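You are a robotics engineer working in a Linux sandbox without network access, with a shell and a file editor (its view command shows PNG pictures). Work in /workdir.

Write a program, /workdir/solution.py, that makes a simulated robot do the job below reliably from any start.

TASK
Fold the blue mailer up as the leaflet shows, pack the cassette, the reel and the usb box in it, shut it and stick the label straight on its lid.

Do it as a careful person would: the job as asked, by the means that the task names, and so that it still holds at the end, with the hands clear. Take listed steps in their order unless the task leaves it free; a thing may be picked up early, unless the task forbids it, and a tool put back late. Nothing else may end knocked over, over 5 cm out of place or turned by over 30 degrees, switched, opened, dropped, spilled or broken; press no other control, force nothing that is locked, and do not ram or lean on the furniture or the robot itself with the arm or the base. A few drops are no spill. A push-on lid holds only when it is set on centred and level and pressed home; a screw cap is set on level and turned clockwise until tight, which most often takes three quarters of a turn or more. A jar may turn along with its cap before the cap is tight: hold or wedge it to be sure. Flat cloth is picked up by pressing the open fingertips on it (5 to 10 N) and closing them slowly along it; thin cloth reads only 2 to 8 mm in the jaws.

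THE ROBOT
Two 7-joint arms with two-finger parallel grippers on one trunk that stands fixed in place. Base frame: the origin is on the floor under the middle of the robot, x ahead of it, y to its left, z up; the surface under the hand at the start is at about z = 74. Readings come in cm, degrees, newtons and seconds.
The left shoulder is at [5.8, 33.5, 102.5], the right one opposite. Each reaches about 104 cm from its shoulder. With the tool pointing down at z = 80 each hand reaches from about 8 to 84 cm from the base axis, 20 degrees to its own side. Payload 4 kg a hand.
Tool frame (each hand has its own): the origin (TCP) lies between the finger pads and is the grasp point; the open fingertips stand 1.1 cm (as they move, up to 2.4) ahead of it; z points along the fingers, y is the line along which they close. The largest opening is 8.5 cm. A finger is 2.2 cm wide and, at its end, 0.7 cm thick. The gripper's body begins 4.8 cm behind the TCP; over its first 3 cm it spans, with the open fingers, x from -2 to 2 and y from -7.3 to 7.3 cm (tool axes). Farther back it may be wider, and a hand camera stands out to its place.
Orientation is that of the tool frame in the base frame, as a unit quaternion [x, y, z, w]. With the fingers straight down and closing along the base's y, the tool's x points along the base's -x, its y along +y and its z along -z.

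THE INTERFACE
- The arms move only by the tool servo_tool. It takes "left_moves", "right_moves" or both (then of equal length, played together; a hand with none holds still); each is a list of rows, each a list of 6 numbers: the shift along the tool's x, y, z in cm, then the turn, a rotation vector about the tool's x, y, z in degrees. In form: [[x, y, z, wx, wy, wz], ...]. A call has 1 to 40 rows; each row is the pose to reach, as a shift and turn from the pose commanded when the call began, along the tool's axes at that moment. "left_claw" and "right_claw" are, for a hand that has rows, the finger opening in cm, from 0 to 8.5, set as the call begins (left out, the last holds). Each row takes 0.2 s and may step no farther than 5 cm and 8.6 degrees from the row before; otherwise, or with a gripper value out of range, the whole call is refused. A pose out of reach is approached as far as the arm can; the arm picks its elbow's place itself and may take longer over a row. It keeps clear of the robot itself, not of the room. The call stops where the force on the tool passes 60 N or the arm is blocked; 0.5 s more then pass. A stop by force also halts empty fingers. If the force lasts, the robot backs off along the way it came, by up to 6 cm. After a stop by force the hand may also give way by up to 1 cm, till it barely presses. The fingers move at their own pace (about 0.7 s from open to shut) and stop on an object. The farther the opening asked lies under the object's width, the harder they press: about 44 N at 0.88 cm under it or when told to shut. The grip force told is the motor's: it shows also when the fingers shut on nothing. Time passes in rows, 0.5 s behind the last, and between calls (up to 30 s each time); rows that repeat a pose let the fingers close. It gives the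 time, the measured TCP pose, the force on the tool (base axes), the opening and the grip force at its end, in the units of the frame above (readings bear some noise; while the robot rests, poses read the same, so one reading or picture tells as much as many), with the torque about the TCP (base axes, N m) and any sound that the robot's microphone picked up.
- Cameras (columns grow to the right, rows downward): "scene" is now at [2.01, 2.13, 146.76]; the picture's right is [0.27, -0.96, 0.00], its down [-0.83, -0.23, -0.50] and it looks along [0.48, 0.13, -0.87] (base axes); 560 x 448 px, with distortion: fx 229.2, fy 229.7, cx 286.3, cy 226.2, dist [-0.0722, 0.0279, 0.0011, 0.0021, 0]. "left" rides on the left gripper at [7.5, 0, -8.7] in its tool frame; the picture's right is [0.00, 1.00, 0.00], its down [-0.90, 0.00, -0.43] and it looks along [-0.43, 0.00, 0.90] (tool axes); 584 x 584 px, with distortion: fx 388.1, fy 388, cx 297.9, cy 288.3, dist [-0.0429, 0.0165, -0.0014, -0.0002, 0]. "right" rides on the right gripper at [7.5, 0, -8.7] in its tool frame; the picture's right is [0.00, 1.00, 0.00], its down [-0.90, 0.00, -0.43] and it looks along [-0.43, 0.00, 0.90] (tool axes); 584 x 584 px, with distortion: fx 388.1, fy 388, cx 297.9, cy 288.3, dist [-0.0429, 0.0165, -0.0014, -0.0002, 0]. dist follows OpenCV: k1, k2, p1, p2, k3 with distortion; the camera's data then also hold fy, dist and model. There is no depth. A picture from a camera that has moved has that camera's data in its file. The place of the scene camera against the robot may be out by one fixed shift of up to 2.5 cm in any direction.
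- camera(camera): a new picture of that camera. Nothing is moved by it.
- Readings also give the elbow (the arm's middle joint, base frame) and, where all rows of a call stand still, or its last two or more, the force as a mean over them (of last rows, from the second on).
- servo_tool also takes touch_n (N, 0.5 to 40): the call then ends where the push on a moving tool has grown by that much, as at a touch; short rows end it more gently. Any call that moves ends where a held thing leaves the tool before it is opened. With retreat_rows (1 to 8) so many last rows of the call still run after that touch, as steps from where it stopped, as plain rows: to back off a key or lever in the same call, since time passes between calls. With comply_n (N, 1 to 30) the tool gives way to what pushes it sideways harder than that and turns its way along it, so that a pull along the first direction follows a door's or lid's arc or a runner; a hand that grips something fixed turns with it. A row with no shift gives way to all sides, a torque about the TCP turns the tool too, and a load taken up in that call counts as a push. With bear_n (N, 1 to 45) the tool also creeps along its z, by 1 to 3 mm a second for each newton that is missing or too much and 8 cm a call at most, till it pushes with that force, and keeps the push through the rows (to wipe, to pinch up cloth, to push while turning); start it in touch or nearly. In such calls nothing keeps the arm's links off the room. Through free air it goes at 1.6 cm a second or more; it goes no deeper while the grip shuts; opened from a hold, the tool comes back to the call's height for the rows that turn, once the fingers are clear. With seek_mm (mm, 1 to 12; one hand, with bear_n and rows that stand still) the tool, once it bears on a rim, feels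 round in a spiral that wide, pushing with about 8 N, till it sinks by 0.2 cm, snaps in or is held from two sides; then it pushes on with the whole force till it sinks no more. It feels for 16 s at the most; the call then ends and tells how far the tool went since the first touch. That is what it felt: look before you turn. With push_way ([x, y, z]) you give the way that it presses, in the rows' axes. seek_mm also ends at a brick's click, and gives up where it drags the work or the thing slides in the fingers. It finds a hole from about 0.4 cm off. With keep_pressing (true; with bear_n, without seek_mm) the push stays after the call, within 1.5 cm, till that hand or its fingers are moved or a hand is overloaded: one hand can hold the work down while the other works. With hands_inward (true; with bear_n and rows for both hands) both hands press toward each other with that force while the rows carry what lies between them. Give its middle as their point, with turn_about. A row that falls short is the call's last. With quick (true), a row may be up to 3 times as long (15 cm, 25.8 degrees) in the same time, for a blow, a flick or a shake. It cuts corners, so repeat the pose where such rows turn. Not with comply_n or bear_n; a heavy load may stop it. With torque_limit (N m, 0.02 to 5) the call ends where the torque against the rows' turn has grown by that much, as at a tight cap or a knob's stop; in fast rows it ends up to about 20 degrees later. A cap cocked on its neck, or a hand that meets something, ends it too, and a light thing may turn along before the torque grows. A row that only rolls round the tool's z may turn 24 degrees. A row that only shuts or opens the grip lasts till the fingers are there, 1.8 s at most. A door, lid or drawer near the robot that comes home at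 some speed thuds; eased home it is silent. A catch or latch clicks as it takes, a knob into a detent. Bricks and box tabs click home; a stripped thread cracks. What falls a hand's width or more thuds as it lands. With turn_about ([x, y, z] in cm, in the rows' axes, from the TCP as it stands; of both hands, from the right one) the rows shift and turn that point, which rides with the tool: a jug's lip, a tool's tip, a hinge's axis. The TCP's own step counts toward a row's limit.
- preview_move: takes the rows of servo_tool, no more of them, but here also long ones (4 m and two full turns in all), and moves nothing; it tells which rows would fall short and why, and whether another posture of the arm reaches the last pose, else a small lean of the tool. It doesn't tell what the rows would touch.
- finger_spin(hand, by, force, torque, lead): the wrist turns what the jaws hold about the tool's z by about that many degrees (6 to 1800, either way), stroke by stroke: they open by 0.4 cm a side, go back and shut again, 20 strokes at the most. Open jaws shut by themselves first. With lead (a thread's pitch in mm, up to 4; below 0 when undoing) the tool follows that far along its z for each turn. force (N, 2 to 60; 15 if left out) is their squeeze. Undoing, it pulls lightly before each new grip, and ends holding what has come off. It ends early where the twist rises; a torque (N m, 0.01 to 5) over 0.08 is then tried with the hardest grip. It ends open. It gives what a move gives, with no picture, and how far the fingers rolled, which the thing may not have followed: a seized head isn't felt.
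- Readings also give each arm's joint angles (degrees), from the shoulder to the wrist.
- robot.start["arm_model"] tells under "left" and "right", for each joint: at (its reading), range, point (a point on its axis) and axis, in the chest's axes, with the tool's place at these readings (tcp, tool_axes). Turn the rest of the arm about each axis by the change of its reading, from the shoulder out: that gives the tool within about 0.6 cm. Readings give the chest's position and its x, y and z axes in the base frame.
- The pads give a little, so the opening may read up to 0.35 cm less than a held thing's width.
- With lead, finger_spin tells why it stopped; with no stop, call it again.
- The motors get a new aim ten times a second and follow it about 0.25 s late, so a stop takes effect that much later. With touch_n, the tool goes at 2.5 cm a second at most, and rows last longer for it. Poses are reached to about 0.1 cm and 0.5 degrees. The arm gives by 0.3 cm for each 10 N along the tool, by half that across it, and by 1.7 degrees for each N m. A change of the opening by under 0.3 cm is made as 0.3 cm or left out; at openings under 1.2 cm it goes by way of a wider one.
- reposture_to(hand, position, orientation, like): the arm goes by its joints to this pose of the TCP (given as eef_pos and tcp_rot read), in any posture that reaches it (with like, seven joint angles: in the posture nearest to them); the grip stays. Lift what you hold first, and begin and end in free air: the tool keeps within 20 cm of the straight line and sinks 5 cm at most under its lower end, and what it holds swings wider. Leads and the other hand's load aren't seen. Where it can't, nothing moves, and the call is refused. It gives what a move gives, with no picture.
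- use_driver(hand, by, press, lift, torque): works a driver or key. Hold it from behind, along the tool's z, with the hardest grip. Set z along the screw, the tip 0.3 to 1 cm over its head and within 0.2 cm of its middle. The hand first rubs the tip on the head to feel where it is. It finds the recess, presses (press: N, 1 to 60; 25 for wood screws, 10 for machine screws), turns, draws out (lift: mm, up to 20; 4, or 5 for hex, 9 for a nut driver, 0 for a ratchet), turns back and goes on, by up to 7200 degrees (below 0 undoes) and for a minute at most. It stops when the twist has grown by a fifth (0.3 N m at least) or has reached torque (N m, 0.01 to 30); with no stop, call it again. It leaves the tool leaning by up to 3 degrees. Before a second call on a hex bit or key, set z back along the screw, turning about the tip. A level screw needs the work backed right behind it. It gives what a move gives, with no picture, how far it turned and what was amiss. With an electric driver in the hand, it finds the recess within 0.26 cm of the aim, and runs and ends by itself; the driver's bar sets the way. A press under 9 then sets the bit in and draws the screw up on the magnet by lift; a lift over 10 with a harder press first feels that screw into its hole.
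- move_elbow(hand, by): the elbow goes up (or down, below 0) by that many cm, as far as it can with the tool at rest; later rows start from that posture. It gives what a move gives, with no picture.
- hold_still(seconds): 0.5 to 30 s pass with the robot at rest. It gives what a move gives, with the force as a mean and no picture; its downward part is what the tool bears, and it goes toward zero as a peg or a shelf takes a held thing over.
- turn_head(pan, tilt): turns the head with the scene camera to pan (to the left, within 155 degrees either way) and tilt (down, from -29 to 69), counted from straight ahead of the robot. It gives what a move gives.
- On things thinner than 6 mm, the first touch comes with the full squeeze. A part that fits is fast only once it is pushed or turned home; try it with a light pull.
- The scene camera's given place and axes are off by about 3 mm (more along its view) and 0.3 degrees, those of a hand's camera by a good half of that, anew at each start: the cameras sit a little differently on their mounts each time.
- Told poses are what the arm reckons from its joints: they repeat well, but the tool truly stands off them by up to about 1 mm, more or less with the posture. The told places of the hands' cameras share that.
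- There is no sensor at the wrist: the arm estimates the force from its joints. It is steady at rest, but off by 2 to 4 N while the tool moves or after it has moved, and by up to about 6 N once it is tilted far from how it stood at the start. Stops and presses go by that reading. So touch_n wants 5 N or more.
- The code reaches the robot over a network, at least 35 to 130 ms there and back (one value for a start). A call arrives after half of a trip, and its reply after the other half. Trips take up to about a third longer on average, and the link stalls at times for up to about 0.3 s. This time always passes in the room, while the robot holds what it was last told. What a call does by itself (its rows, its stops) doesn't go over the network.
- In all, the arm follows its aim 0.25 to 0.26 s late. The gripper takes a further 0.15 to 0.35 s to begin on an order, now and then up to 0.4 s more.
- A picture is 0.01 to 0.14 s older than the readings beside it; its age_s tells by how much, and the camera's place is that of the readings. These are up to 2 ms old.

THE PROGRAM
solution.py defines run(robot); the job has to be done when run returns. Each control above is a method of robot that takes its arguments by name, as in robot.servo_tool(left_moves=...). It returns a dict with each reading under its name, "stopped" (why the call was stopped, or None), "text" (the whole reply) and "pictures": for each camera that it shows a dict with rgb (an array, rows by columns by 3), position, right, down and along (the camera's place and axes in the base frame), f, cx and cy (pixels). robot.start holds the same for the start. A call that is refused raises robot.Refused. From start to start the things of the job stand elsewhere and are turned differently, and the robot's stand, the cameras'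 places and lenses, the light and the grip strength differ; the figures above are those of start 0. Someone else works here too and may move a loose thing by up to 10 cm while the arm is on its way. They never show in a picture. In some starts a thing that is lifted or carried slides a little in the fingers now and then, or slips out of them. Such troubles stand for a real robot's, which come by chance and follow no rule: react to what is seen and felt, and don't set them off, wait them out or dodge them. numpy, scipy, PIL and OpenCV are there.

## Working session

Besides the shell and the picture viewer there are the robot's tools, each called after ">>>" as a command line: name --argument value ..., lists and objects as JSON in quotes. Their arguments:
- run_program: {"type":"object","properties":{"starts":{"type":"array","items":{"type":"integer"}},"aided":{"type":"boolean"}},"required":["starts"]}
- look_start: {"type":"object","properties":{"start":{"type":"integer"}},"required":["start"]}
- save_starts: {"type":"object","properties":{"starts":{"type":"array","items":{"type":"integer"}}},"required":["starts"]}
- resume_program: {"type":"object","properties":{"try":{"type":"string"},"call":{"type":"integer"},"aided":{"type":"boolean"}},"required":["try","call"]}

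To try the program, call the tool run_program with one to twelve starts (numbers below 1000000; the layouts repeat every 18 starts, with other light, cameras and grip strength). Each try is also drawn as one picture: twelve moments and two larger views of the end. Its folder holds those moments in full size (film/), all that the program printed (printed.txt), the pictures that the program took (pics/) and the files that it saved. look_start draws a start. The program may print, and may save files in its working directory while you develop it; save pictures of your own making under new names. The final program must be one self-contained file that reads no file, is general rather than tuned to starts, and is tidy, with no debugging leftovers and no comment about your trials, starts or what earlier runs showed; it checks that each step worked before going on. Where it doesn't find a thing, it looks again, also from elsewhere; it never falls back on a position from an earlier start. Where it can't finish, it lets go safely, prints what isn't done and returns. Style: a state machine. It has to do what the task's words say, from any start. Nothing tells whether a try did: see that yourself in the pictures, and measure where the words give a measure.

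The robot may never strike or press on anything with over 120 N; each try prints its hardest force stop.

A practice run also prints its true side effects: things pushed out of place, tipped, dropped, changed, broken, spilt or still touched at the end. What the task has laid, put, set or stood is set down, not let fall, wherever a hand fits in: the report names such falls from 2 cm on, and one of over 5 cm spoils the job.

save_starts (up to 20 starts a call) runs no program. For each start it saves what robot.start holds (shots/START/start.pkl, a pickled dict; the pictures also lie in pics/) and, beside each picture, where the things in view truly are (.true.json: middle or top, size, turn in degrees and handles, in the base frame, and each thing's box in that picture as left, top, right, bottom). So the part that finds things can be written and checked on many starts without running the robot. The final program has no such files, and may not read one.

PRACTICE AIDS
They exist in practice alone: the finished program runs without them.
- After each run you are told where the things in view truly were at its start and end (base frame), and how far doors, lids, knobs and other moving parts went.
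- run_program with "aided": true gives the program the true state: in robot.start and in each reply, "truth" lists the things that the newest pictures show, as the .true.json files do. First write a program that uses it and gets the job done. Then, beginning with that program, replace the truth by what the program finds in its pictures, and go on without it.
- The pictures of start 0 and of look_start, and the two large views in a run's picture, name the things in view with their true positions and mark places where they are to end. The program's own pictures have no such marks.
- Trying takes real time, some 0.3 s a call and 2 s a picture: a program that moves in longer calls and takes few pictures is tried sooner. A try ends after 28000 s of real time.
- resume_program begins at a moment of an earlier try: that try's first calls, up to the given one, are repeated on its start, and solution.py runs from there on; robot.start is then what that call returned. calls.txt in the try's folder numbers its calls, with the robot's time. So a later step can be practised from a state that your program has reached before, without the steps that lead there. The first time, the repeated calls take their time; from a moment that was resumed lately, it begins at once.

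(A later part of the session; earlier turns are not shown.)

>>> run_program --starts '[72,73,76,84,89,92,97,98,100,103,105,106]' --aided true

```text
start 72: the program ran to its end; ended at 1021 s after 500 calls; force stops 0; side effects: none; picture: runs/069_start72/film.png
truly, at the start (base frame, cm): blue mailer middle [36.4, 7.8, 74.1], turned -84.0 degrees; cassette middle [72.3, -25.6, 74.8], turned -89.0 degrees; blue mailer inside top [36.7, 7.9, 74.3], turned -84.0 degrees; reel middle [40.7, -22.5, 74.8], turned 64.0 degrees; usb box middle [55.3, -14.8, 74.8], turned 44.0 degrees; label middle [41.5, 45.1, 81.5], turned -111.0 degrees; blue mailer left back ear middle [43.8, 20.2, 74.1], turned to 0.0 degrees (shut 90.0, open 0.0); blue mailer right inner wall middle [38.5, -11.8, 74.1], turned to 0.0 degrees (shut 90.0, open 0.0); blue mailer left lid wing middle [52.8, 20.3, 74.1], turned to 0.0 degrees (shut 90.0, open 0.0); label feeder middle [45.0, 43.8, 77.7], turned -111.0 degrees; blue mailer right wall top middle [38.1, -8.3, 74.1], turned to 0.0 degrees (shut 90.0, open 0.0); blue mailer left wall top middle [34.6, 23.9, 74.1], turned to 0.0 degrees (shut 90.0, open 0.0); blue mailer left inner wall middle [34.2, 27.4, 74.1], turned to 0.0 degrees (shut 90.0, open 0.0); blue mailer left outer wall middle [35.0, 20.4, 74.1], turned to -0.0 degrees (shut 90.0, open 0.0); blue mailer right back ear middle [46.3, -2.7, 74.1], turned to 0.0 degrees (shut 90.0, open 0.0); blue mailer right outer wall middle [37.7, -4.7, 74.1], turned to -0.0 degrees (shut 90.0, open 0.0)
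truly, at the end (base frame, cm): label middle [45.3, -9.6, 80.6], turned -89.0 degrees; label feeder middle [45.0, 43.8, 77.7], turned -111.0 degrees; blue mailer right wall top middle [45.3, -16.5, 80.6], turned to 92.5 degrees (shut 90.0, open 0.0); leaflet middle [64.3, 48.5, 87.3], turned -91.0 degrees; blue mailer right outer wall middle [45.3, -16.8, 77.4], turned to 89.6 degrees (shut 90.0, open 0.0); blue mailer right inner wall middle [45.3, -16.1, 77.4], turned to 86.8 degrees (shut 90.0, open 0.0); blue mailer right lid wing middle [45.4, -15.2, 78.1], turned to 101.8 degrees (shut 90.0, open 0.0); blue mailer right front ear middle [42.1, -16.6, 77.3], turned to 89.5 degrees (shut 90.0, open 0.0); blue mailer lid middle [45.2, -7.5, 80.4], turned to 91.5 degrees (shut 90.0, open 0.0); blue mailer back wall middle [50.8, -7.4, 77.4], turned to 90.9 degrees (shut 90.0, open 0.0); blue mailer front wall middle [39.5, -7.6, 77.4], turned to 89.4 degrees (shut 90.0, open 0.0); blue mailer tuck flap middle [39.8, -7.6, 77.3], turned to 88.1 degrees (shut 90.0, open 0.0); blue mailer left wall top middle [45.0, 1.5, 80.6], turned to 90.8 degrees (shut 90.0, open 0.0); blue mailer left outer wall middle [45.0, 1.9, 77.4], turned to 89.6 degrees (shut 90.0, open 0.0); blue mailer left inner wall middle [45.0, 1.1, 77.4], turned to 88.6 degrees (shut 90.0, open 0.0); blue mailer left front ear middle [41.8, 1.5, 77.3], turned to 89.5 degrees (shut 90.0, open 0.0)
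truly, parts that move: blue mailer left back ear turns from 90 (shut) to 0 (open) degrees: 0 at the start, -77.9 to 152.2 on the way, 89.5 at the end; blue mailer right inner wall turns from 90 (shut) to 0 (open) degrees: 0 at the start, 0 to 110.6 on the way, 86.8 at the end; blue mailer left lid wing turns from 90 (shut) to 0 (open) degrees: 0 at the start, 0 to 172 on the way, 101.6 at the end; blue mailer right wall top turns from 90 (shut) to 0 (open) degrees: 0 at the start, 0 to 97.5 on the way, 92.5 at the end; blue mailer left wall top turns from 90 (shut) to 0 (open) degrees: 0 at the start, 0 to 97.8 on the way, 90.8 at the end; blue mailer left inner wall turns from 90 (shut) to 0 (open) degrees: 0 at the start, 0 to 109.8 on the way, 88.6 at the end; blue mailer left outer wall turns from 90 (shut) to 0 (open) degrees: -0 at the start, -0 to 90.4 on the way, 89.6 at the end; blue mailer right back ear turns from 90 (shut) to 0 (open) degrees: 0 at the start, -77.9 to 150.2 on the way, 89.5 at the end
Trying to pack the cassette, the reel and the usb box: the usb box slipped out of the fingers
Trying to pack the cassette, the reel and the usb box: the right hand was stopped: stopped in row 4 (right hand): the held thing left the tool; the commanded pose is now the measured one

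start 73: the program ran to its end; ended at 1191 s after 549 calls; force stops 0; side effects: tm mailer right roll is still touched; picture: runs/069_start73/film.png
truly, at the start (base frame, cm): blue mailer middle [48.9, -8.1, 74.2], turned 163.0 degrees; cassette middle [38.9, -42.5, 74.8], turned 170.0 degrees; blue mailer inside top [48.8, -8.4, 74.3], turned 163.0 degrees; reel middle [71.0, -36.7, 74.8], turned -152.0 degrees; usb box middle [59.0, -37.0, 74.8], turned -112.0 degrees; label middle [37.2, 26.6, 81.5], turned -89.0 degrees; blue mailer right front ear middle [40.5, 3.7, 74.2], turned to -0.0 degrees (shut 90.0, open 0.0); blue mailer front wall middle [51.5, 0.4, 74.2], turned to -0.0 degrees (shut 90.0, open 0.0); blue mailer right outer wall middle [36.9, -4.3, 74.2], turned to 0.0 degrees (shut 90.0, open 0.0); blue mailer right wall top middle [33.4, -3.2, 74.2], turned to -0.0 degrees (shut 90.0, open 0.0); blue mailer right inner wall middle [30.1, -2.2, 74.2], turned to -0.0 degrees (shut 90.0, open 0.0); blue mailer left front ear middle [62.5, -3.1, 74.2], turned to -0.0 degrees (shut 90.0, open 0.0); blue mailer tuck flap middle [41.2, -32.9, 74.1], turned to 0.0 degrees (shut 90.0, open 0.0); blue mailer right back ear middle [35.3, -13.0, 74.2], turned to -0.0 degrees (shut 90.0, open 0.0); blue mailer back wall middle [46.2, -16.6, 74.2], turned to -0.0 degrees (shut 90.0, open 0.0); blue mailer left lid wing middle [53.8, -28.1, 74.2], turned to -0.0 degrees (shut 90.0, open 0.0)
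truly, at the end (base frame, cm): blue mailer middle [45.4, -22.0, 74.1], turned -87.0 degrees; label middle [37.0, 18.5, 81.5], turned -81.0 degrees; blue mailer right wall top middle [45.9, -31.0, 80.7], turned to 77.9 degrees (shut 90.0, open 0.0); blue mailer right front ear middle [42.7, -31.2, 77.3], turned to 89.5 degrees (shut 90.0, open 0.0); blue mailer right lid wing middle [46.0, -29.7, 78.1], turned to 101.5 degrees (shut 90.0, open 0.0); blue mailer right inner wall middle [45.9, -30.7, 77.6], turned to 101.3 degrees (shut 90.0, open 0.0); blue mailer right outer wall middle [45.9, -31.4, 77.4], turned to 89.7 degrees (shut 90.0, open 0.0); blue mailer lid middle [45.4, -22.0, 80.4], turned to 91.3 degrees (shut 90.0, open 0.0); blue mailer tuck flap middle [40.0, -22.3, 77.3], turned to 88.3 degrees (shut 90.0, open 0.0); blue mailer front wall middle [39.7, -22.4, 77.4], turned to 89.3 degrees (shut 90.0, open 0.0); blue mailer back wall middle [51.0, -21.7, 77.4], turned to 91.1 degrees (shut 90.0, open 0.0); blue mailer left lid wing middle [45.0, -14.3, 78.1], turned to 101.3 degrees (shut 90.0, open 0.0); blue mailer left wall top middle [44.9, -13.0, 80.6], turned to 90.6 degrees (shut 90.0, open 0.0); blue mailer left inner wall middle [44.9, -13.4, 77.4], turned to 88.7 degrees (shut 90.0, open 0.0); blue mailer left front ear middle [41.7, -13.2, 77.3], turned to 89.5 degrees (shut 90.0, open 0.0); blue mailer left outer wall middle [44.8, -12.7, 77.4], turned to 89.6 degrees (shut 90.0, open 0.0)
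truly, parts that move: blue mailer right front ear turns from 90 (shut) to 0 (open) degrees: -0 at the start, -76.1 to 151.3 on the way, 89.5 at the end; blue mailer front wall turns from 90 (shut) to 0 (open) degrees: -0 at the start, -0 to 160.5 on the way, 89.3 at the end; blue mailer right outer wall turns from 90 (shut) to 0 (open) degrees: 0 at the start, 0 to 90.4 on the way, 89.7 at the end; blue mailer right wall top turns from 90 (shut) to 0 (open) degrees: -0 at the start, -0 to 80.8 on the way, 77.9 at the end; blue mailer right inner wall turns from 90 (shut) to 0 (open) degrees: -0 at the start, -0 to 110 on the way, 101.3 at the end; blue mailer left front ear turns from 90 (shut) to 0 (open) degrees: -0 at the start, -76.1 to 153.3 on the way, 89.5 at the end; blue mailer tuck flap turns from 90 (shut) to 0 (open) degrees: 0 at the start, -0.4 to 115 on the way, 88.3 at the end; blue mailer right back ear turns from 90 (shut) to 0 (open) degrees: -0 at the start, -77.9 to 152.1 on the way, 89.5 at the end
Trying to pack the cassette, the reel and the usb box: the right hand was stopped: stopped in row 5 (right hand): the held thing left the tool; the commanded pose is now the measured one
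Trying to lay the label straight on the lid: the label is not seen on the lid
Trying to lay the label straight on the lid: the label is not seen on the lid
Trying to lay the label straight on the lid: the label is not seen on the lid
Trying to lay the label straight on the lid: the label is not seen on the lid
Trying to lay the label straight on the lid: the label is not seen on the lid
the label is not seen on the lid

start 76: the program ran to its end; ended at 1000 s after 470 calls; force stops 0; side effects: none; picture: runs/069_start76/film.png
truly, at the start (base frame, cm): blue mailer middle [47.2, 1.5, 74.2], turned 148.0 degrees; cassette middle [32.6, -36.0, 74.8], turned 127.0 degrees; blue mailer inside top [47.0, 1.1, 74.3], turned 148.0 degrees; reel middle [57.0, -28.0, 74.8], turned -131.0 degrees; usb box middle [68.3, -29.3, 74.8], turned 171.0 degrees; label middle [39.3, 27.7, 81.5], turned -85.0 degrees; label feeder middle [43.1, 28.0, 77.7], turned -85.0 degrees; blue mailer front wall middle [51.9, 9.0, 74.2], turned to -0.0 degrees (shut 90.0, open 0.0); blue mailer right front ear middle [42.0, 15.0, 74.2], turned to -0.0 degrees (shut 90.0, open 0.0); leaflet middle [61.4, 37.8, 87.3], turned -92.0 degrees; blue mailer left front ear middle [61.6, 2.9, 74.2], turned to -0.0 degrees (shut 90.0, open 0.0); blue mailer right outer wall middle [36.5, 8.1, 74.2], turned to 0.0 degrees (shut 90.0, open 0.0); blue mailer right wall top middle [33.4, 10.0, 74.2], turned to -0.0 degrees (shut 90.0, open 0.0); blue mailer right inner wall middle [30.4, 11.9, 74.2], turned to -0.0 degrees (shut 90.0, open 0.0); blue mailer left outer wall middle [57.9, -5.1, 74.2], turned to 0.0 degrees (shut 90.0, open 0.0); blue mailer back wall middle [42.5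, -6.1, 74.2], turned to -0.0 degrees (shut 90.0, open 0.0)
truly, at the end (base frame, cm): blue mailer middle [43.5, -17.1, 74.1], turned -90.0 degrees; label middle [43.5, -19.2, 80.6], turned -90.0 degrees; blue mailer right wall top middle [43.5, -26.1, 80.7], turned to 86.6 degrees (shut 90.0, open 0.0); leaflet middle [61.4, 37.8, 87.3], turned -92.0 degrees; label feeder middle [43.1, 28.1, 77.7], turned -85.0 degrees; blue mailer right lid wing middle [43.7, -24.8, 78.1], turned to 101.9 degrees (shut 90.0, open 0.0); blue mailer right outer wall middle [43.5, -26.5, 77.4], turned to 89.6 degrees (shut 90.0, open 0.0); blue mailer right inner wall middle [43.5, -25.8, 77.5], turned to 92.8 degrees (shut 90.0, open 0.0); blue mailer right front ear middle [40.4, -26.2, 77.3], turned to 89.5 degrees (shut 90.0, open 0.0); blue mailer lid middle [43.5, -17.1, 80.4], turned to 91.5 degrees (shut 90.0, open 0.0); blue mailer back wall middle [49.1, -17.1, 77.4], turned to 91.0 degrees (shut 90.0, open 0.0); blue mailer tuck flap middle [38.1, -17.2, 77.3], turned to 88.1 degrees (shut 90.0, open 0.0); blue mailer front wall middle [37.8, -17.2, 77.4], turned to 89.4 degrees (shut 90.0, open 0.0); blue mailer left wall top middle [43.4, -8.1, 80.6], turned to 90.9 degrees (shut 90.0, open 0.0); blue mailer left lid wing middle [43.6, -9.4, 78.1], turned to 101.8 degrees (shut 90.0, open 0.0); blue mailer left inner wall middle [43.4, -8.5, 77.4], turned to 88.5 degrees (shut 90.0, open 0.0)
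truly, parts that move: blue mailer front wall turns from 90 (shut) to 0 (open) degrees: -0 at the start, -0 to 160.6 on the way, 89.4 at the end; blue mailer right front ear turns from 90 (shut) to 0 (open) degrees: -0 at the start, -76.7 to 155.6 on the way, 89.5 at the end; blue mailer left front ear turns from 90 (shut) to 0 (open) degrees: -0 at the start, -76.7 to 151.6 on the way, 89.5 at the end; blue mailer right outer wall turns from 90 (shut) to 0 (open) degrees: 0 at the start, 0 to 90.4 on the way, 89.6 at the end; blue mailer right wall top turns from 90 (shut) to 0 (open) degrees: -0 at the start, -0 to 89.5 on the way, 86.6 at the end; blue mailer right inner wall turns from 90 (shut) to 0 (open) degrees: -0 at the start, -0 to 101.1 on the way, 92.8 at the end; blue mailer left outer wall turns from 90 (shut) to 0 (open) degrees: 0 at the start, 0 to 90.4 on the way, 89.6 at the end; blue mailer back wall turns from 90 (shut) to 0 (open) degrees: -0 at the start, -0 to 161.4 on the way, 91 at the end
Trying to pack the cassette, the reel and the usb box: the right hand was stopped: stopped in row 13 (right hand): the held thing left the tool; the commanded pose is now the measured one

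start 84: the program ran to its end; ended at 914 s after 418 calls; force stops 0; side effects: none; picture: runs/069_start84/film.png
truly, at the start (base frame, cm): blue mailer middle [44.7, -0.1, 74.2], turned -119.0 degrees; cassette middle [29.3, -14.4, 75.0], turned 82.0 degrees; blue mailer inside top [45.1, -0.3, 74.3], turned -119.0 degrees; reel middle [68.5, -27.4, 74.8], turned -57.0 degrees; usb box middle [43.5, -27.7, 74.8], turned 2.0 degrees; label middle [35.5, 45.7, 81.5], turned -66.0 degrees; blue mailer left inner wall middle [54.3, 17.1, 74.1], turned to 0.0 degrees (shut 90.0, open 0.0); blue mailer left wall top middle [52.6, 14.0, 74.1], turned to 0.0 degrees (shut 90.0, open 0.0); blue mailer left outer wall middle [50.9, 10.9, 74.2], turned to -0.0 degrees (shut 90.0, open 0.0); blue mailer left front ear middle [42.7, 14.2, 74.1], turned to -0.0 degrees (shut 90.0, open 0.0); blue mailer left back ear middle [58.0, 5.6, 74.2], turned to 0.0 degrees (shut 90.0, open 0.0); blue mailer right lid wing middle [54.9, -18.0, 74.1], turned to 0.0 degrees (shut 90.0, open 0.0); blue mailer right back ear middle [46.7, -14.4, 74.2], turned to -0.0 degrees (shut 90.0, open 0.0); blue mailer front wall middle [37.0, 4.2, 74.1], turned to 0.0 degrees (shut 90.0, open 0.0); blue mailer right inner wall middle [35.1, -17.3, 74.1], turned to 0.0 degrees (shut 90.0, open 0.0); blue mailer right wall top middle [36.8, -14.3, 74.1], turned to -0.0 degrees (shut 90.0, open 0.0)
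truly, at the end (base frame, cm): label middle [42.3, -4.6, 80.6], turned -95.0 degrees; label feeder middle [38.9, 47.3, 77.7], turned -66.0 degrees; leaflet middle [59.4, 57.1, 87.3], turned -89.0 degrees; blue mailer right wall top middle [41.2, -11.3, 80.7], turned to 87.9 degrees (shut 90.0, open 0.0); blue mailer right outer wall middle [41.2, -11.7, 77.4], turned to 89.6 degrees (shut 90.0, open 0.0); blue mailer right inner wall middle [41.3, -10.9, 77.5], turned to 91.4 degrees (shut 90.0, open 0.0); blue mailer right lid wing middle [41.5, -10.0, 78.1], turned to 101.9 degrees (shut 90.0, open 0.0); blue mailer right front ear middle [38.1, -11.0, 77.3], turned to 89.5 degrees (shut 90.0, open 0.0); blue mailer left wall top middle [42.9, 6.6, 80.6], turned to 91.6 degrees (shut 90.0, open 0.0); blue mailer left outer wall middle [42.9, 7.0, 77.4], turned to 89.6 degrees (shut 90.0, open 0.0); blue mailer left front ear middle [39.8, 6.9, 77.3], turned to 89.5 degrees (shut 90.0, open 0.0); blue mailer left inner wall middle [42.9, 6.3, 77.4], turned to 87.8 degrees (shut 90.0, open 0.0); blue mailer left lid wing middle [42.9, 5.3, 78.1], turned to 101.6 degrees (shut 90.0, open 0.0); blue mailer lid middle [42.1, -2.3, 80.4], turned to 91.5 degrees (shut 90.0, open 0.0); blue mailer back wall middle [47.7, -2.9, 77.4], turned to 90.9 degrees (shut 90.0, open 0.0); blue mailer tuck flap middle [36.7, -1.8, 77.3], turned to 88.1 degrees (shut 90.0, open 0.0)
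truly, parts that move: blue mailer left inner wall turns from 90 (shut) to 0 (open) degrees: 0 at the start, 0 to 110.4 on the way, 87.8 at the end; blue mailer left wall top turns from 90 (shut) to 0 (open) degrees: 0 at the start, 0 to 98.4 on the way, 91.6 at the end; blue mailer left outer wall turns from 90 (shut) to 0 (open) degrees: -0 at the start, -0 to 90.4 on the way, 89.6 at the end; blue mailer left front ear turns from 90 (shut) to 0 (open) degrees: -0 at the start, -77.3 to 154.8 on the way, 89.5 at the end; blue mailer left back ear turns from 90 (shut) to 0 (open) degrees: 0 at the start, -77.7 to 152.9 on the way, 89.5 at the end; blue mailer right lid wing turns from 90 (shut) to 0 (open) degrees: 0 at the start, 0 to 172 on the way, 101.9 at the end; blue mailer right back ear turns from 90 (shut) to 0 (open) degrees: -0 at the start, -77.7 to 150.5 on the way, 89.5 at the end; blue mailer front wall turns from 90 (shut) to 0 (open) degrees: 0 at the start, 0 to 160.8 on the way, 89.4 at the end

start 89: the program ran to its end; ended at 941 s after 450 calls; force stops 0; side effects: none; picture: runs/069_start89/film.png
truly, at the start (base frame, cm): blue mailer middle [50.9, -5.9, 74.1], turned -119.0 degrees; cassette middle [78.3, -16.9, 75.1], turned 6.0 degrees; blue mailer inside top [51.2, -6.1, 74.3], turned -119.0 degrees; reel middle [52.9, -30.1, 74.8], turned 21.0 degrees; usb box middle [73.3, -26.0, 75.1], turned 134.0 degrees; label middle [40.5, 36.3, 81.5], turned -97.0 degrees; blue mailer right back ear middle [53.0, -20.2, 74.1], turned to -0.0 degrees (shut 90.0, open 0.0); blue mailer right lid wing middle [61.3, -23.6, 74.2], turned to 0.0 degrees (shut 90.0, open 0.0); blue mailer right inner wall middle [41.4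, -23.1, 74.1], turned to 0.0 degrees (shut 90.0, open 0.0); blue mailer right wall top middle [43.1, -20.1, 74.1], turned to 0.0 degrees (shut 90.0, open 0.0); blue mailer right outer wall middle [44.8, -16.9, 74.1], turned to -0.0 degrees (shut 90.0, open 0.0); blue mailer back wall middle [58.7, -10.1, 74.1], turned to -0.0 degrees (shut 90.0, open 0.0); blue mailer lid middle [66.4, -14.3, 74.2], turned to 0.0 degrees (shut 90.0, open 0.0); blue mailer left front ear middle [48.7, 8.4, 74.1], turned to -0.0 degrees (shut 90.0, open 0.0); blue mailer right front ear middle [37.7, -11.7, 74.1], turned to -0.0 degrees (shut 90.0, open 0.0); blue mailer tuck flap middle [73.7, -18.4, 74.1], turned to -0.0 degrees (shut 90.0, open 0.0)
truly, at the end (base frame, cm): blue mailer middle [45.4, -14.4, 74.1], turned -90.0 degrees; label middle [45.4, -16.6, 80.6], turned -90.0 degrees; blue mailer right wall top middle [45.4, -23.5, 80.6], turned to 91.1 degrees (shut 90.0, open 0.0); label feeder middle [44.2, 35.9, 77.7], turned -97.0 degrees; blue mailer right outer wall middle [45.4, -23.8, 77.4], turned to 89.6 degrees (shut 90.0, open 0.0); blue mailer right lid wing middle [45.5, -22.2, 78.1], turned to 101.8 degrees (shut 90.0, open 0.0); blue mailer right inner wall middle [45.4, -23.1, 77.4], turned to 88.3 degrees (shut 90.0, open 0.0); blue mailer right front ear middle [42.2, -23.5, 77.3], turned to 89.5 degrees (shut 90.0, open 0.0); blue mailer lid middle [45.4, -14.4, 80.4], turned to 91.5 degrees (shut 90.0, open 0.0); leaflet middle [68.1, 42.4, 87.3], turned -77.0 degrees; blue mailer back wall middle [51.0, -14.4, 77.4], turned to 90.9 degrees (shut 90.0, open 0.0); blue mailer front wall middle [39.7, -14.5, 77.4], turned to 89.4 degrees (shut 90.0,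 open 0.0); blue mailer tuck flap middle [40.0, -14.5, 77.3], turned to 88.1 degrees (shut 90.0, open 0.0); blue mailer left wall top middle [45.4, -5.4, 80.6], turned to 91.5 degrees (shut 90.0, open 0.0); blue mailer left lid wing middle [45.5, -6.7, 78.1], turned to 101.8 degrees (shut 90.0, open 0.0); blue mailer left inner wall middle [45.4, -5.8, 77.4], turned to 87.9 degrees (shut 90.0, open 0.0)
truly, parts that move: blue mailer right back ear turns from 90 (shut) to 0 (open) degrees: -0 at the start, -77.8 to 150.5 on the way, 89.5 at the end; blue mailer right lid wing turns from 90 (shut) to 0 (open) degrees: 0 at the start, 0 to 172 on the way, 101.8 at the end; blue mailer right inner wall turns from 90 (shut) to 0 (open) degrees: 0 at the start, 0 to 109.8 on the way, 88.3 at the end; blue mailer right wall top turns from 90 (shut) to 0 (open) degrees: 0 at the start, 0 to 97.9 on the way, 91.1 at the end; blue mailer right outer wall turns from 90 (shut) to 0 (open) degrees: -0 at the start, -0 to 90.4 on the way, 89.6 at the end; blue mailer back wall turns from 90 (shut) to 0 (open) degrees: -0 at the start, -0 to 161 on the way, 90.9 at the end; blue mailer lid turns from 90 (shut) to 0 (open) degrees: 0 at the start, -46.1 to 91.5 on the way, 91.5 at the end; blue mailer left front ear turns from 90 (shut) to 0 (open) degrees: -0 at the start, -77.8 to 152.4 on the way, 89.5 at the end

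start 92: the program ran to its end; ended at 1089 s after 535 calls; force stops 0; side effects: none; picture: runs/069_start92/film.png
truly, at the start (base frame, cm): blue mailer middle [49.4, -2.5, 74.2], turned 10.0 degrees; cassette middle [34.5, -24.1, 74.8], turned -128.0 degrees; blue mailer inside top [49.3, -2.1, 74.3], turned 10.0 degrees; reel middle [50.5, -21.8, 74.8], turned -19.0 degrees; usb box middle [64.8, -27.2, 74.8], turned 18.0 degrees; label middle [34.9, 37.6, 81.5], turned -86.0 degrees; blue mailer back wall middle [47.9, 6.3, 74.2], turned to -0.0 degrees (shut 90.0, open 0.0); blue mailer lid middle [46.4, 14.9, 74.2], turned to -0.0 degrees (shut 90.0, open 0.0); blue mailer left back ear middle [36.6, 4.2, 74.2], turned to -0.0 degrees (shut 90.0, open 0.0); blue mailer left lid wing middle [36.0, 13.1, 74.2], turned to -0.0 degrees (shut 90.0, open 0.0); blue mailer right back ear middle [59.3, 8.0, 74.2], turned to -0.0 degrees (shut 90.0, open 0.0); blue mailer right lid wing middle [56.9, 16.7, 74.2], turned to -0.0 degrees (shut 90.0, open 0.0); blue mailer left outer wall middle [37.0, -4.6, 74.2], turned to 0.0 degrees (shut 90.0, open 0.0); blue mailer tuck flap middle [45.0, 23.1, 74.1], turned to 0.0 degrees (shut 90.0, open 0.0); blue mailer left wall top middle [33.4, -5.2, 74.2], turned to -0.0 degrees (shut 90.0, open 0.0); blue mailer right outer wall middle [61.8, -0.4, 74.2], turned to 0.0 degrees (shut 90.0, open 0.0)
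truly, at the end (base frame, cm): blue mailer middle [43.5, -10.0, 74.1], turned -89.0 degrees; label middle [35.2, 29.6, 81.5], turned -71.0 degrees; blue mailer right wall top middle [43.7, -19.1, 80.6], turned to 91.6 degrees (shut 90.0, open 0.0); blue mailer right front ear middle [40.5, -19.1, 77.3], turned to 89.5 degrees (shut 90.0, open 0.0); blue mailer right lid wing middle [43.8, -17.7, 78.1], turned to 101.8 degrees (shut 90.0, open 0.0); blue mailer right inner wall middle [43.7, -18.7, 77.4], turned to 87.8 degrees (shut 90.0, open 0.0); blue mailer right outer wall middle [43.7, -19.4, 77.4], turned to 89.6 degrees (shut 90.0, open 0.0); blue mailer lid middle [43.6, -10.0, 80.4], turned to 91.3 degrees (shut 90.0, open 0.0); blue mailer tuck flap middle [38.1, -10.2, 77.3], turned to 88.3 degrees (shut 90.0, open 0.0); blue mailer front wall middle [37.8, -10.2, 77.4], turned to 89.2 degrees (shut 90.0, open 0.0); blue mailer back wall middle [49.1, -9.9, 77.4], turned to 91.1 degrees (shut 90.0, open 0.0); blue mailer left lid wing middle [43.5, -2.3, 78.1], turned to 101.7 degrees (shut 90.0, open 0.0); blue mailer left wall top middle [43.3, -1.0, 80.6], turned to 91.5 degrees (shut 90.0, open 0.0); blue mailer left inner wall middle [43.3, -1.4, 77.4], turned to 87.9 degrees (shut 90.0, open 0.0); blue mailer left front ear middle [40.1, -1.1, 77.3], turned to 89.5 degrees (shut 90.0, open 0.0); blue mailer left outer wall middle [43.3, -0.7, 77.4], turned to 89.6 degrees (shut 90.0, open 0.0)
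truly, parts that move: blue mailer back wall turns from 90 (shut) to 0 (open) degrees: -0 at the start, -0 to 161 on the way, 91.1 at the end; blue mailer lid turns from 90 (shut) to 0 (open) degrees: -0 at the start, -45.8 to 91.3 on the way, 91.3 at the end; blue mailer left back ear turns from 90 (shut) to 0 (open) degrees: -0 at the start, -77.9 to 148 on the way, 89.5 at the end; blue mailer left lid wing turns from 90 (shut) to 0 (open) degrees: -0 at the start, -0 to 172 on the way, 101.7 at the end; blue mailer right back ear turns from 90 (shut) to 0 (open) degrees: -0 at the start, -77.9 to 152.6 on the way, 89.5 at the end; blue mailer right lid wing turns from 90 (shut) to 0 (open) degrees: -0 at the start, -0 to 172 on the way, 101.8 at the end; blue mailer left outer wall turns from 90 (shut) to 0 (open) degrees: 0 at the start, 0 to 90.4 on the way, 89.6 at the end; blue mailer tuck flap turns from 90 (shut) to 0 (open) degrees: 0 at the start, -0.7 to 115 on the way, 88.3 at the end
Trying to clear the items away and turn the blank square to the robot: the fingers did not get the reel
Trying to lay the label straight on the lid: the label is not seen on the lid
Trying to lay the label straight on the lid: the label is not seen on the lid
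Trying to lay the label straight on the lid: the label is not seen on the lid
Trying to lay the label straight on the lid: the label is not seen on the lid
Trying to lay the label straight on the lid: the label is not seen on the lid
the label is not seen on the lid

start 97: the program ran to its end; ended at 1050 s after 507 calls; force stops 0; side effects: none; picture: runs/069_start97/film.png
truly, at the start (base frame, cm): blue mailer middle [61.6, -4.5, 74.2], turned 36.0 degrees; cassette middle [49.4, -28.2, 74.8], turned 18.0 degrees; blue mailer inside top [61.4, -4.2, 74.3], turned 36.0 degrees; reel middle [69.2, -34.5, 74.8], turned -132.0 degrees; usb box middle [80.3, -18.3, 74.8], turned -13.0 degrees; label middle [53.3, 37.5, 81.5], turned -90.0 degrees; blue mailer left front ear middle [57.3, -18.3, 74.2], turned to -0.0 degrees (shut 90.0, open 0.0); blue mailer left inner wall middle [45.6, -15.9, 74.2], turned to -0.0 degrees (shut 90.0, open 0.0); blue mailer lid middle [51.3, 9.9, 74.2], turned to -0.0 degrees (shut 90.0, open 0.0); blue mailer left lid wing middle [42.7, 3.7, 74.2], turned to -0.0 degrees (shut 90.0, open 0.0); blue mailer tuck flap middle [46.5, 16.7, 74.1], turned to 0.0 degrees (shut 90.0, open 0.0); blue mailer left wall top middle [48.4, -13.9, 74.2], turned to -0.0 degrees (shut 90.0, open 0.0); blue mailer left outer wall middle [51.3, -11.8, 74.2], turned to 0.0 degrees (shut 90.0, open 0.0); blue mailer back wall middle [56.4, 2.8, 74.2], turned to -0.0 degrees (shut 90.0, open 0.0); blue mailer left back ear middle [47.1, -4.0, 74.2], turned to -0.0 degrees (shut 90.0, open 0.0); blue mailer front wall middle [66.8, -11.7, 74.2], turned to -0.0 degrees (shut 90.0, open 0.0)
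truly, at the end (base frame, cm): blue mailer middle [45.5, -6.5, 74.1], turned -90.0 degrees; label middle [43.7, 32.1, 81.5], turned -45.0 degrees; blue mailer right wall top middle [45.5, -15.6, 80.7], turned to 89.9 degrees (shut 90.0, open 0.0); blue mailer right front ear middle [42.3, -15.5, 77.3], turned to 89.5 degrees (shut 90.0, open 0.0); blue mailer right lid wing middle [45.6, -14.2, 78.1], turned to 101.8 degrees (shut 90.0, open 0.0); blue mailer right inner wall middle [45.5, -15.2, 77.5], turned to 89.4 degrees (shut 90.0, open 0.0); blue mailer right outer wall middle [45.5, -15.9, 77.4], turned to 89.6 degrees (shut 90.0, open 0.0); blue mailer lid middle [45.6, -6.5, 80.4], turned to 91.3 degrees (shut 90.0, open 0.0); blue mailer tuck flap middle [40.2, -6.5, 77.3], turned to 88.3 degrees (shut 90.0, open 0.0); blue mailer front wall middle [39.9, -6.5, 77.4], turned to 89.2 degrees (shut 90.0, open 0.0); blue mailer back wall middle [51.1, -6.6, 77.4], turned to 91.1 degrees (shut 90.0, open 0.0); blue mailer left lid wing middle [45.7, 1.2, 78.1], turned to 101.7 degrees (shut 90.0, open 0.0); blue mailer left wall top middle [45.6, 2.5, 80.7], turned to 88.0 degrees (shut 90.0, open 0.0); blue mailer left inner wall middle [45.6, 2.1, 77.5], turned to 91.4 degrees (shut 90.0, open 0.0); blue mailer left front ear middle [42.4, 2.5, 77.3], turned to 89.5 degrees (shut 90.0, open 0.0); blue mailer left outer wall middle [45.6, 2.8, 77.4], turned to 89.6 degrees (shut 90.0, open 0.0)
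truly, parts that move: blue mailer left front ear turns from 90 (shut) to 0 (open) degrees: -0 at the start, -76.9 to 154.1 on the way, 89.5 at the end; blue mailer left inner wall turns from 90 (shut) to 0 (open) degrees: -0 at the start, -0 to 109.8 on the way, 91.4 at the end; blue mailer lid turns from 90 (shut) to 0 (open) degrees: -0 at the start, -45.6 to 91.3 on the way, 91.3 at the end; blue mailer left lid wing turns from 90 (shut) to 0 (open) degrees: -0 at the start, -0 to 172 on the way, 101.7 at the end; blue mailer tuck flap turns from 90 (shut) to 0 (open) degrees: 0 at the start, 0 to 115 on the way, 88.3 at the end; blue mailer left wall top turns from 90 (shut) to 0 (open) degrees: -0 at the start, -0 to 98.6 on the way, 88 at the end; blue mailer left outer wall turns from 90 (shut) to 0 (open) degrees: 0 at the start, 0 to 90.4 on the way, 89.6 at the end; blue mailer back wall turns from 90 (shut) to 0 (open) degrees: -0 at the start, -0 to 160.4 on the way, 91.1 at the end
Trying to lay the label straight on the lid: the label is not seen on the lid
Trying to lay the label straight on the lid: the label is not seen on the lid
Trying to lay the label straight on the lid: the label is not seen on the lid
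Trying to lay the label straight on the lid: the label is not seen on the lid
Trying to lay the label straight on the lid: the label is not seen on the lid
Trying to lay the label straight on the lid: the label is not seen on the lid
the label is not seen on the lid

start 98: the program ran to its end; ended at 489 s after 287 calls; force stops 5, the hardest at 67 N; side effects: none; picture: runs/069_start98/film.png
truly, at the start (base frame, cm): blue mailer middle [36.6, -1.1, 74.1], turned -123.0 degrees; cassette middle [36.4, -25.2, 74.8], turned 143.0 degrees; blue mailer inside top [36.9, -1.4, 74.3], turned -123.0 degrees; reel middle [51.7, -11.4, 75.1], turned -133.0 degrees; usb box middle [64.9, -14.7, 75.0], turned 138.0 degrees; label middle [29.2, 46.1, 81.5], turned -103.0 degrees; blue mailer left inner wall middle [47.2, 15.5, 74.1], turned to 0.0 degrees (shut 90.0, open 0.0); blue mailer left wall top middle [45.3, 12.5, 74.1], turned to -0.0 degrees (shut 90.0, open 0.0); blue mailer left outer wall middle [43.4, 9.5, 74.1], turned to -0.0 degrees (shut 90.0, open 0.0); blue mailer left back ear middle [50.2, 3.8, 74.1], turned to 0.0 degrees (shut 90.0, open 0.0); blue mailer left front ear middle [35.4, 13.3, 74.1], turned to -0.0 degrees (shut 90.0, open 0.0); blue mailer right lid wing middle [45.7, -19.6, 74.1], turned to 0.0 degrees (shut 90.0, open 0.0); blue mailer left lid wing middle [57.2, -1.7, 74.1], turned to 0.0 degrees (shut 90.0, open 0.0); blue mailer right back ear middle [37.8, -15.6, 74.1], turned to 0.0 degrees (shut 90.0, open 0.0); blue mailer tuck flap middle [58.5, -15.2, 74.1], turned to -0.0 degrees (shut 90.0, open 0.0); blue mailer lid middle [51.4, -10.7, 74.1], turned to -0.0 degrees (shut 90.0, open 0.0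)
truly, at the end (base frame, cm): blue mailer middle [44.8, -1.8, 74.3], turned -82.0 degrees; cassette middle [53.9, -29.2, 74.8], turned -180.0 degrees; blue mailer inside top [45.2, -1.8, 74.4], turned -82.0 degrees; reel middle [27.3, -15.9, 74.8], turned -102.0 degrees; usb box middle [33.4, -26.0, 74.8], turned 90.0 degrees; label middle [29.2, 46.1, 81.5], turned -103.0 degrees; leaflet middle [58.9, 48.3, 87.3], turned -88.0 degrees; blue mailer front wall middle [36.2, -3.0, 75.6], turned to 21.6 degrees (shut 90.0, open 0.0); blue mailer right front ear middle [37.9, -14.4, 75.6], turned to -0.0 degrees (shut 90.0, open 0.0); label feeder middle [32.8, 45.3, 77.7], turned -103.0 degrees; blue mailer left front ear middle [34.8, 8.4, 75.6], turned to -0.0 degrees (shut 90.0, open 0.0); blue mailer left inner wall middle [42.1, 17.7, 74.3], turned to 0.0 degrees (shut 90.0, open 0.0); blue mailer right outer wall middle [46.5, -14.3, 74.3], turned to -0.0 degrees (shut 90.0, open 0.0); blue mailer right wall top middle [46.9, -17.9, 74.3], turned to -0.0 degrees (shut 90.0, open 0.0); blue mailer left wall top middle [42.6, 14.2, 74.3], turned to 0.0 degrees (shut 90.0, open 0.0); blue mailer right inner wall middle [47.4, -21.4, 74.3], turned to -0.0 degrees (shut 90.0, open 0.0)
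truly, parts that move: blue mailer left inner wall turns from 90 (shut) to 0 (open) degrees: 0 at the start, 0 to 0 on the way, 0 at the end; blue mailer left wall top turns from 90 (shut) to 0 (open) degrees: -0 at the start, -0 to -0 on the way, 0 at the end; blue mailer left outer wall turns from 90 (shut) to 0 (open) degrees: -0 at the start, -0 to 3.1 on the way, 0 at the end; blue mailer left back ear turns from 90 (shut) to 0 (open) degrees: 0 at the start, 0 to 0.1 on the way, 0.1 at the end; blue mailer left front ear turns from 90 (shut) to 0 (open) degrees: -0 at the start, -0 to -0 on the way, -0 at the end; blue mailer right lid wing turns from 90 (shut) to 0 (open) degrees: 0 at the start, 0 to 0 on the way, -0 at the end; blue mailer left lid wing turns from 90 (shut) to 0 (open) degrees: 0 at the start, 0 to 0.1 on the way, 0 at the end; blue mailer right back ear turns from 90 (shut) to 0 (open) degrees: 0 at the start, 0 to 0 on the way, 0 at the end
Trying to fold the back wall up: the right hand was stopped: stopped in row 1 (right hand): the force on the tool passed its limit at 67 N (the readings are from after the stop); the commanded pose is now the measured one
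Trying to fold the back wall up: the right hand was stopped: stopped in row 1 (right hand): the force on the tool passed its limit at 64 N (the readings are from after the stop); the commanded pose is now the measured one
Trying to fold the back wall up: the right hand was stopped: stopped in row 1 (right hand): the force on the tool passed its limit at 66 N (the readings are from after the stop); the commanded pose is now the measured one
Trying to fold the back wall up: the right hand was stopped: stopped in row 1 (right hand): the force on the tool passed its limit at 67 N (the readings are from after the stop); the commanded pose is now the measured one
Trying to fold the back wall up: the right hand was stopped: stopped in row 1 (right hand): the force on the tool passed its limit at 65 N (the readings are from after the stop); the commanded pose is now the measured one
Not done: could not fold the back wall up; the steps after it were left out.

start 100: the program ran to its end; ended at 961 s after 435 calls; force stops 0; side effects: none; picture: runs/069_start100/film.png
truly, at the start (base frame, cm): blue mailer middle [54.4, -15.6, 74.2], turned 53.0 degrees; cassette middle [61.9, -43.5, 74.8], turned -20.0 degrees; blue mailer inside top [54.1, -15.3, 74.3], turned 53.0 degrees; reel middle [71.4, -43.6, 74.8], turned 105.0 degrees; usb box middle [73.5, -30.3, 74.8], turned -144.0 degrees; label middle [43.4, 19.9, 81.5], turned -90.0 degrees; label feeder middle [47.2, 19.9, 77.7], turned -90.0 degrees; blue mailer right lid wing middle [46.6, 3.5, 74.2], turned to -0.0 degrees (shut 90.0, open 0.0); blue mailer right back ear middle [54.3, -1.1, 74.2], turned to -0.0 degrees (shut 90.0, open 0.0); blue mailer right inner wall middle [66.2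, 0.3, 74.2], turned to -0.0 degrees (shut 90.0, open 0.0); blue mailer right wall top middle [64.1, -2.6, 74.2], turned to -0.0 degrees (shut 90.0, open 0.0); blue mailer right outer wall middle [62.0, -5.4, 74.2], turned to -0.0 degrees (shut 90.0, open 0.0); blue mailer lid middle [40.3, -5.0, 74.2], turned to -0.0 degrees (shut 90.0, open 0.0); blue mailer back wall middle [47.3, -10.2, 74.2], turned to 0.0 degrees (shut 90.0, open 0.0); blue mailer left inner wall middle [42.7, -31.4, 74.2], turned to -0.0 degrees (shut 90.0, open 0.0); blue mailer left wall top middle [44.8, -28.6, 74.2], turned to -0.0 degrees (shut 90.0, open 0.0)
truly, at the end (base frame, cm): blue mailer middle [46.0, -21.0, 74.1], turned -90.0 degrees; label middle [46.0, -23.1, 80.6], turned -90.0 degrees; blue mailer right wall top middle [46.0, -30.0, 80.7], turned to 89.5 degrees (shut 90.0, open 0.0); blue mailer right lid wing middle [46.2, -28.7, 78.1], turned to 101.7 degrees (shut 90.0, open 0.0); blue mailer right outer wall middle [46.0, -30.4, 77.4], turned to 89.6 degrees (shut 90.0, open 0.0); blue mailer right inner wall middle [46.0, -29.7, 77.5], turned to 89.8 degrees (shut 90.0, open 0.0); blue mailer right front ear middle [42.9, -30.0, 77.3], turned to 89.5 degrees (shut 90.0, open 0.0); blue mailer lid middle [46.0, -21.0, 80.4], turned to 91.5 degrees (shut 90.0, open 0.0); label feeder middle [47.2, 19.9, 77.7], turned -90.0 degrees; blue mailer back wall middle [51.6, -21.0, 77.4], turned to 90.9 degrees (shut 90.0, open 0.0); blue mailer front wall middle [40.3, -21.0, 77.4], turned to 89.4 degrees (shut 90.0, open 0.0); blue mailer tuck flap middle [40.6, -21.0, 77.3], turned to 88.1 degrees (shut 90.0, open 0.0); leaflet middle [70.6, 34.2, 87.3], turned -94.0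 degrees; blue mailer left wall top middle [45.9, -12.0, 80.7], turned to 89.0 degrees (shut 90.0, open 0.0); blue mailer left lid wing middle [46.1, -13.3, 78.1], turned to 101.7 degrees (shut 90.0, open 0.0); blue mailer left inner wall middle [45.9, -12.4, 77.5], turned to 90.3 degrees (shut 90.0, open 0.0)
truly, parts that move: blue mailer right lid wing turns from 90 (shut) to 0 (open) degrees: -0 at the start, -0 to 172 on the way, 101.7 at the end; blue mailer right back ear turns from 90 (shut) to 0 (open) degrees: -0 at the start, -76.8 to 152.2 on the way, 89.5 at the end; blue mailer right inner wall turns from 90 (shut) to 0 (open) degrees: -0 at the start, -0 to 100.5 on the way, 89.8 at the end; blue mailer right wall top turns from 90 (shut) to 0 (open) degrees: -0 at the start, -0 to 91.8 on the way, 89.5 at the end; blue mailer right outer wall turns from 90 (shut) to 0 (open) degrees: -0 at the start, -0 to 90.4 on the way, 89.6 at the end; blue mailer lid turns from 90 (shut) to 0 (open) degrees: -0 at the start, -45.7 to 91.5 on the way, 91.5 at the end; blue mailer back wall turns from 90 (shut) to 0 (open) degrees: 0 at the start, 0 to 160.6 on the way, 90.9 at the end; blue mailer left inner wall turns from 90 (shut) to 0 (open) degrees: -0 at the start, -0 to 109.9 on the way, 90.3 at the end

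start 103: the program ran to its end; ended at 916 s after 437 calls; force stops 0; side effects: none; picture: runs/069_start103/film.png
truly, at the start (base frame, cm): blue mailer middle [53.8, -6.5, 74.1], turned -55.0 degrees; cassette middle [60.4, -32.7, 74.8], turned -167.0 degrees; blue mailer inside top [54.1, -6.2, 74.3], turned -55.0 degrees; reel middle [50.0, -33.0, 74.8], turned -67.0 degrees; usb box middle [78.1, -26.0, 74.8], turned -128.0 degrees; label middle [49.7, 35.0, 81.5], turned -89.0 degrees; blue mailer left back ear middle [54.4, 8.0, 74.1], turned to 0.0 degrees (shut 90.0, open 0.0); blue mailer left outer wall middle [46.6, 3.9, 74.1], turned to -0.0 degrees (shut 90.0, open 0.0); blue mailer left wall top middle [44.5, 6.8, 74.1], turned to 0.0 degrees (shut 90.0, open 0.0); blue mailer left lid wing middle [62.2, 12.3, 74.1], turned to 0.0 degrees (shut 90.0, open 0.0); blue mailer left inner wall middle [42.5, 9.7, 74.1], turned to 0.0 degrees (shut 90.0, open 0.0); blue mailer back wall middle [61.1, -1.4, 74.1], turned to -0.0 degrees (shut 90.0, open 0.0); blue mailer lid middle [68.3, 3.6, 74.1], turned to -0.0 degrees (shut 90.0, open 0.0); blue mailer left front ear middle [40.0, -2.0, 74.1], turned to -0.0 degrees (shut 90.0, open 0.0); blue mailer front wall middle [46.5, -11.5, 74.1], turned to 0.0 degrees (shut 90.0, open 0.0); blue mailer tuck flap middle [75.1, 8.4, 74.1], turned to -0.0 degrees (shut 90.0, open 0.0)
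truly, at the end (base frame, cm): blue mailer middle [45.8, -16.3, 74.1], turned -91.0 degrees; label middle [46.0, -18.6, 80.6], turned -91.0 degrees; blue mailer right wall top middle [45.6, -25.3, 80.7], turned to 84.5 degrees (shut 90.0, open 0.0); label feeder middle [53.5, 35.1, 77.7], turned -89.0 degrees; blue mailer right lid wing middle [45.8, -24.0, 78.1], turned to 101.8 degrees (shut 90.0, open 0.0); blue mailer right outer wall middle [45.6, -25.7, 77.4], turned to 89.6 degrees (shut 90.0, open 0.0); blue mailer right inner wall middle [45.6, -24.9, 77.5], turned to 94.9 degrees (shut 90.0, open 0.0); blue mailer right front ear middle [42.4, -25.3, 77.3], turned to 89.5 degrees (shut 90.0, open 0.0); blue mailer lid middle [45.9, -16.3, 80.4], turned to 91.5 degrees (shut 90.0, open 0.0); blue mailer back wall middle [51.4, -16.4, 77.4], turned to 90.9 degrees (shut 90.0, open 0.0); blue mailer front wall middle [40.1, -16.2, 77.4], turned to 89.4 degrees (shut 90.0, open 0.0); blue mailer tuck flap middle [40.4, -16.2, 77.3], turned to 88.1 degrees (shut 90.0, open 0.0); leaflet middle [73.8, 40.3, 87.3], turned -95.0 degrees; blue mailer left wall top middle [46.0, -7.3, 80.6], turned to 91.6 degrees (shut 90.0, open 0.0); blue mailer left lid wing middle [46.1, -8.6, 78.1], turned to 101.8 degrees (shut 90.0, open 0.0); blue mailer left inner wall middle [46.0, -7.7, 77.4], turned to 87.8 degrees (shut 90.0, open 0.0)
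truly, parts that move: blue mailer left back ear turns from 90 (shut) to 0 (open) degrees: 0 at the start, -76.2 to 151.5 on the way, 89.5 at the end; blue mailer left outer wall turns from 90 (shut) to 0 (open) degrees: -0 at the start, -0 to 90.4 on the way, 89.6 at the end; blue mailer left wall top turns from 90 (shut) to 0 (open) degrees: 0 at the start, 0 to 98.7 on the way, 91.6 at the end; blue mailer left lid wing turns from 90 (shut) to 0 (open) degrees: 0 at the start, 0 to 172 on the way, 101.8 at the end; blue mailer left inner wall turns from 90 (shut) to 0 (open) degrees: 0 at the start, 0 to 100.1 on the way, 87.8 at the end; blue mailer back wall turns from 90 (shut) to 0 (open) degrees: -0 at the start, -0 to 160.5 on the way, 90.9 at the end; blue mailer lid turns from 90 (shut) to 0 (open) degrees: -0 at the start, -44.9 to 91.5 on the way, 91.5 at the end; blue mailer left front ear turns from 90 (shut) to 0 (open) degrees: -0 at the start, -75.4 to 154.3 on the way, 89.5 at the end

start 105: the program ran to its end; ended at 816 s after 424 calls; force stops 0; side effects: none; picture: runs/069_start105/film.png
truly, at the start (base frame, cm): blue mailer middle [39.0, -4.8, 74.1], turned -103.0 degrees; cassette middle [52.5, -30.5, 74.8], turned -63.0 degrees; blue mailer inside top [39.4, -4.9, 74.3], turned -103.0 degrees; reel middle [57.5, -41.0, 74.8], turned 33.0 degrees; usb box middle [68.9, -38.3, 74.8], turned -83.0 degrees; label middle [45.4, 32.8, 81.5], turned -98.0 degrees; blue mailer left outer wall middle [41.8, 7.5, 74.1], turned to -0.0 degrees (shut 90.0, open 0.0); blue mailer left front ear middle [33.0, 8.4, 74.1], turned to -0.0 degrees (shut 90.0, open 0.0); blue mailer left wall top middle [42.6, 11.0, 74.1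], turned to 0.0 degrees (shut 90.0, open 0.0); blue mailer front wall middle [30.3, -2.8, 74.1], turned to 0.0 degrees (shut 90.0, open 0.0); blue mailer right lid wing middle [53.8, -19.1, 74.1], turned to 0.0 degrees (shut 90.0, open 0.0); blue mailer left inner wall middle [43.4, 14.4, 74.1], turned to 0.0 degrees (shut 90.0, open 0.0); blue mailer left back ear middle [50.1, 4.5, 74.1], turned to 0.0 degrees (shut 90.0, open 0.0); blue mailer right back ear middle [45.0, -18.0, 74.1], turned to 0.0 degrees (shut 90.0, open 0.0); blue mailer right inner wall middle [34.6, -24.0, 74.1], turned to 0.0 degrees (shut 90.0, open 0.0); blue mailer back wall middle [47.7, -6.8, 74.1], turned to -0.0 degrees (shut 90.0, open 0.0)
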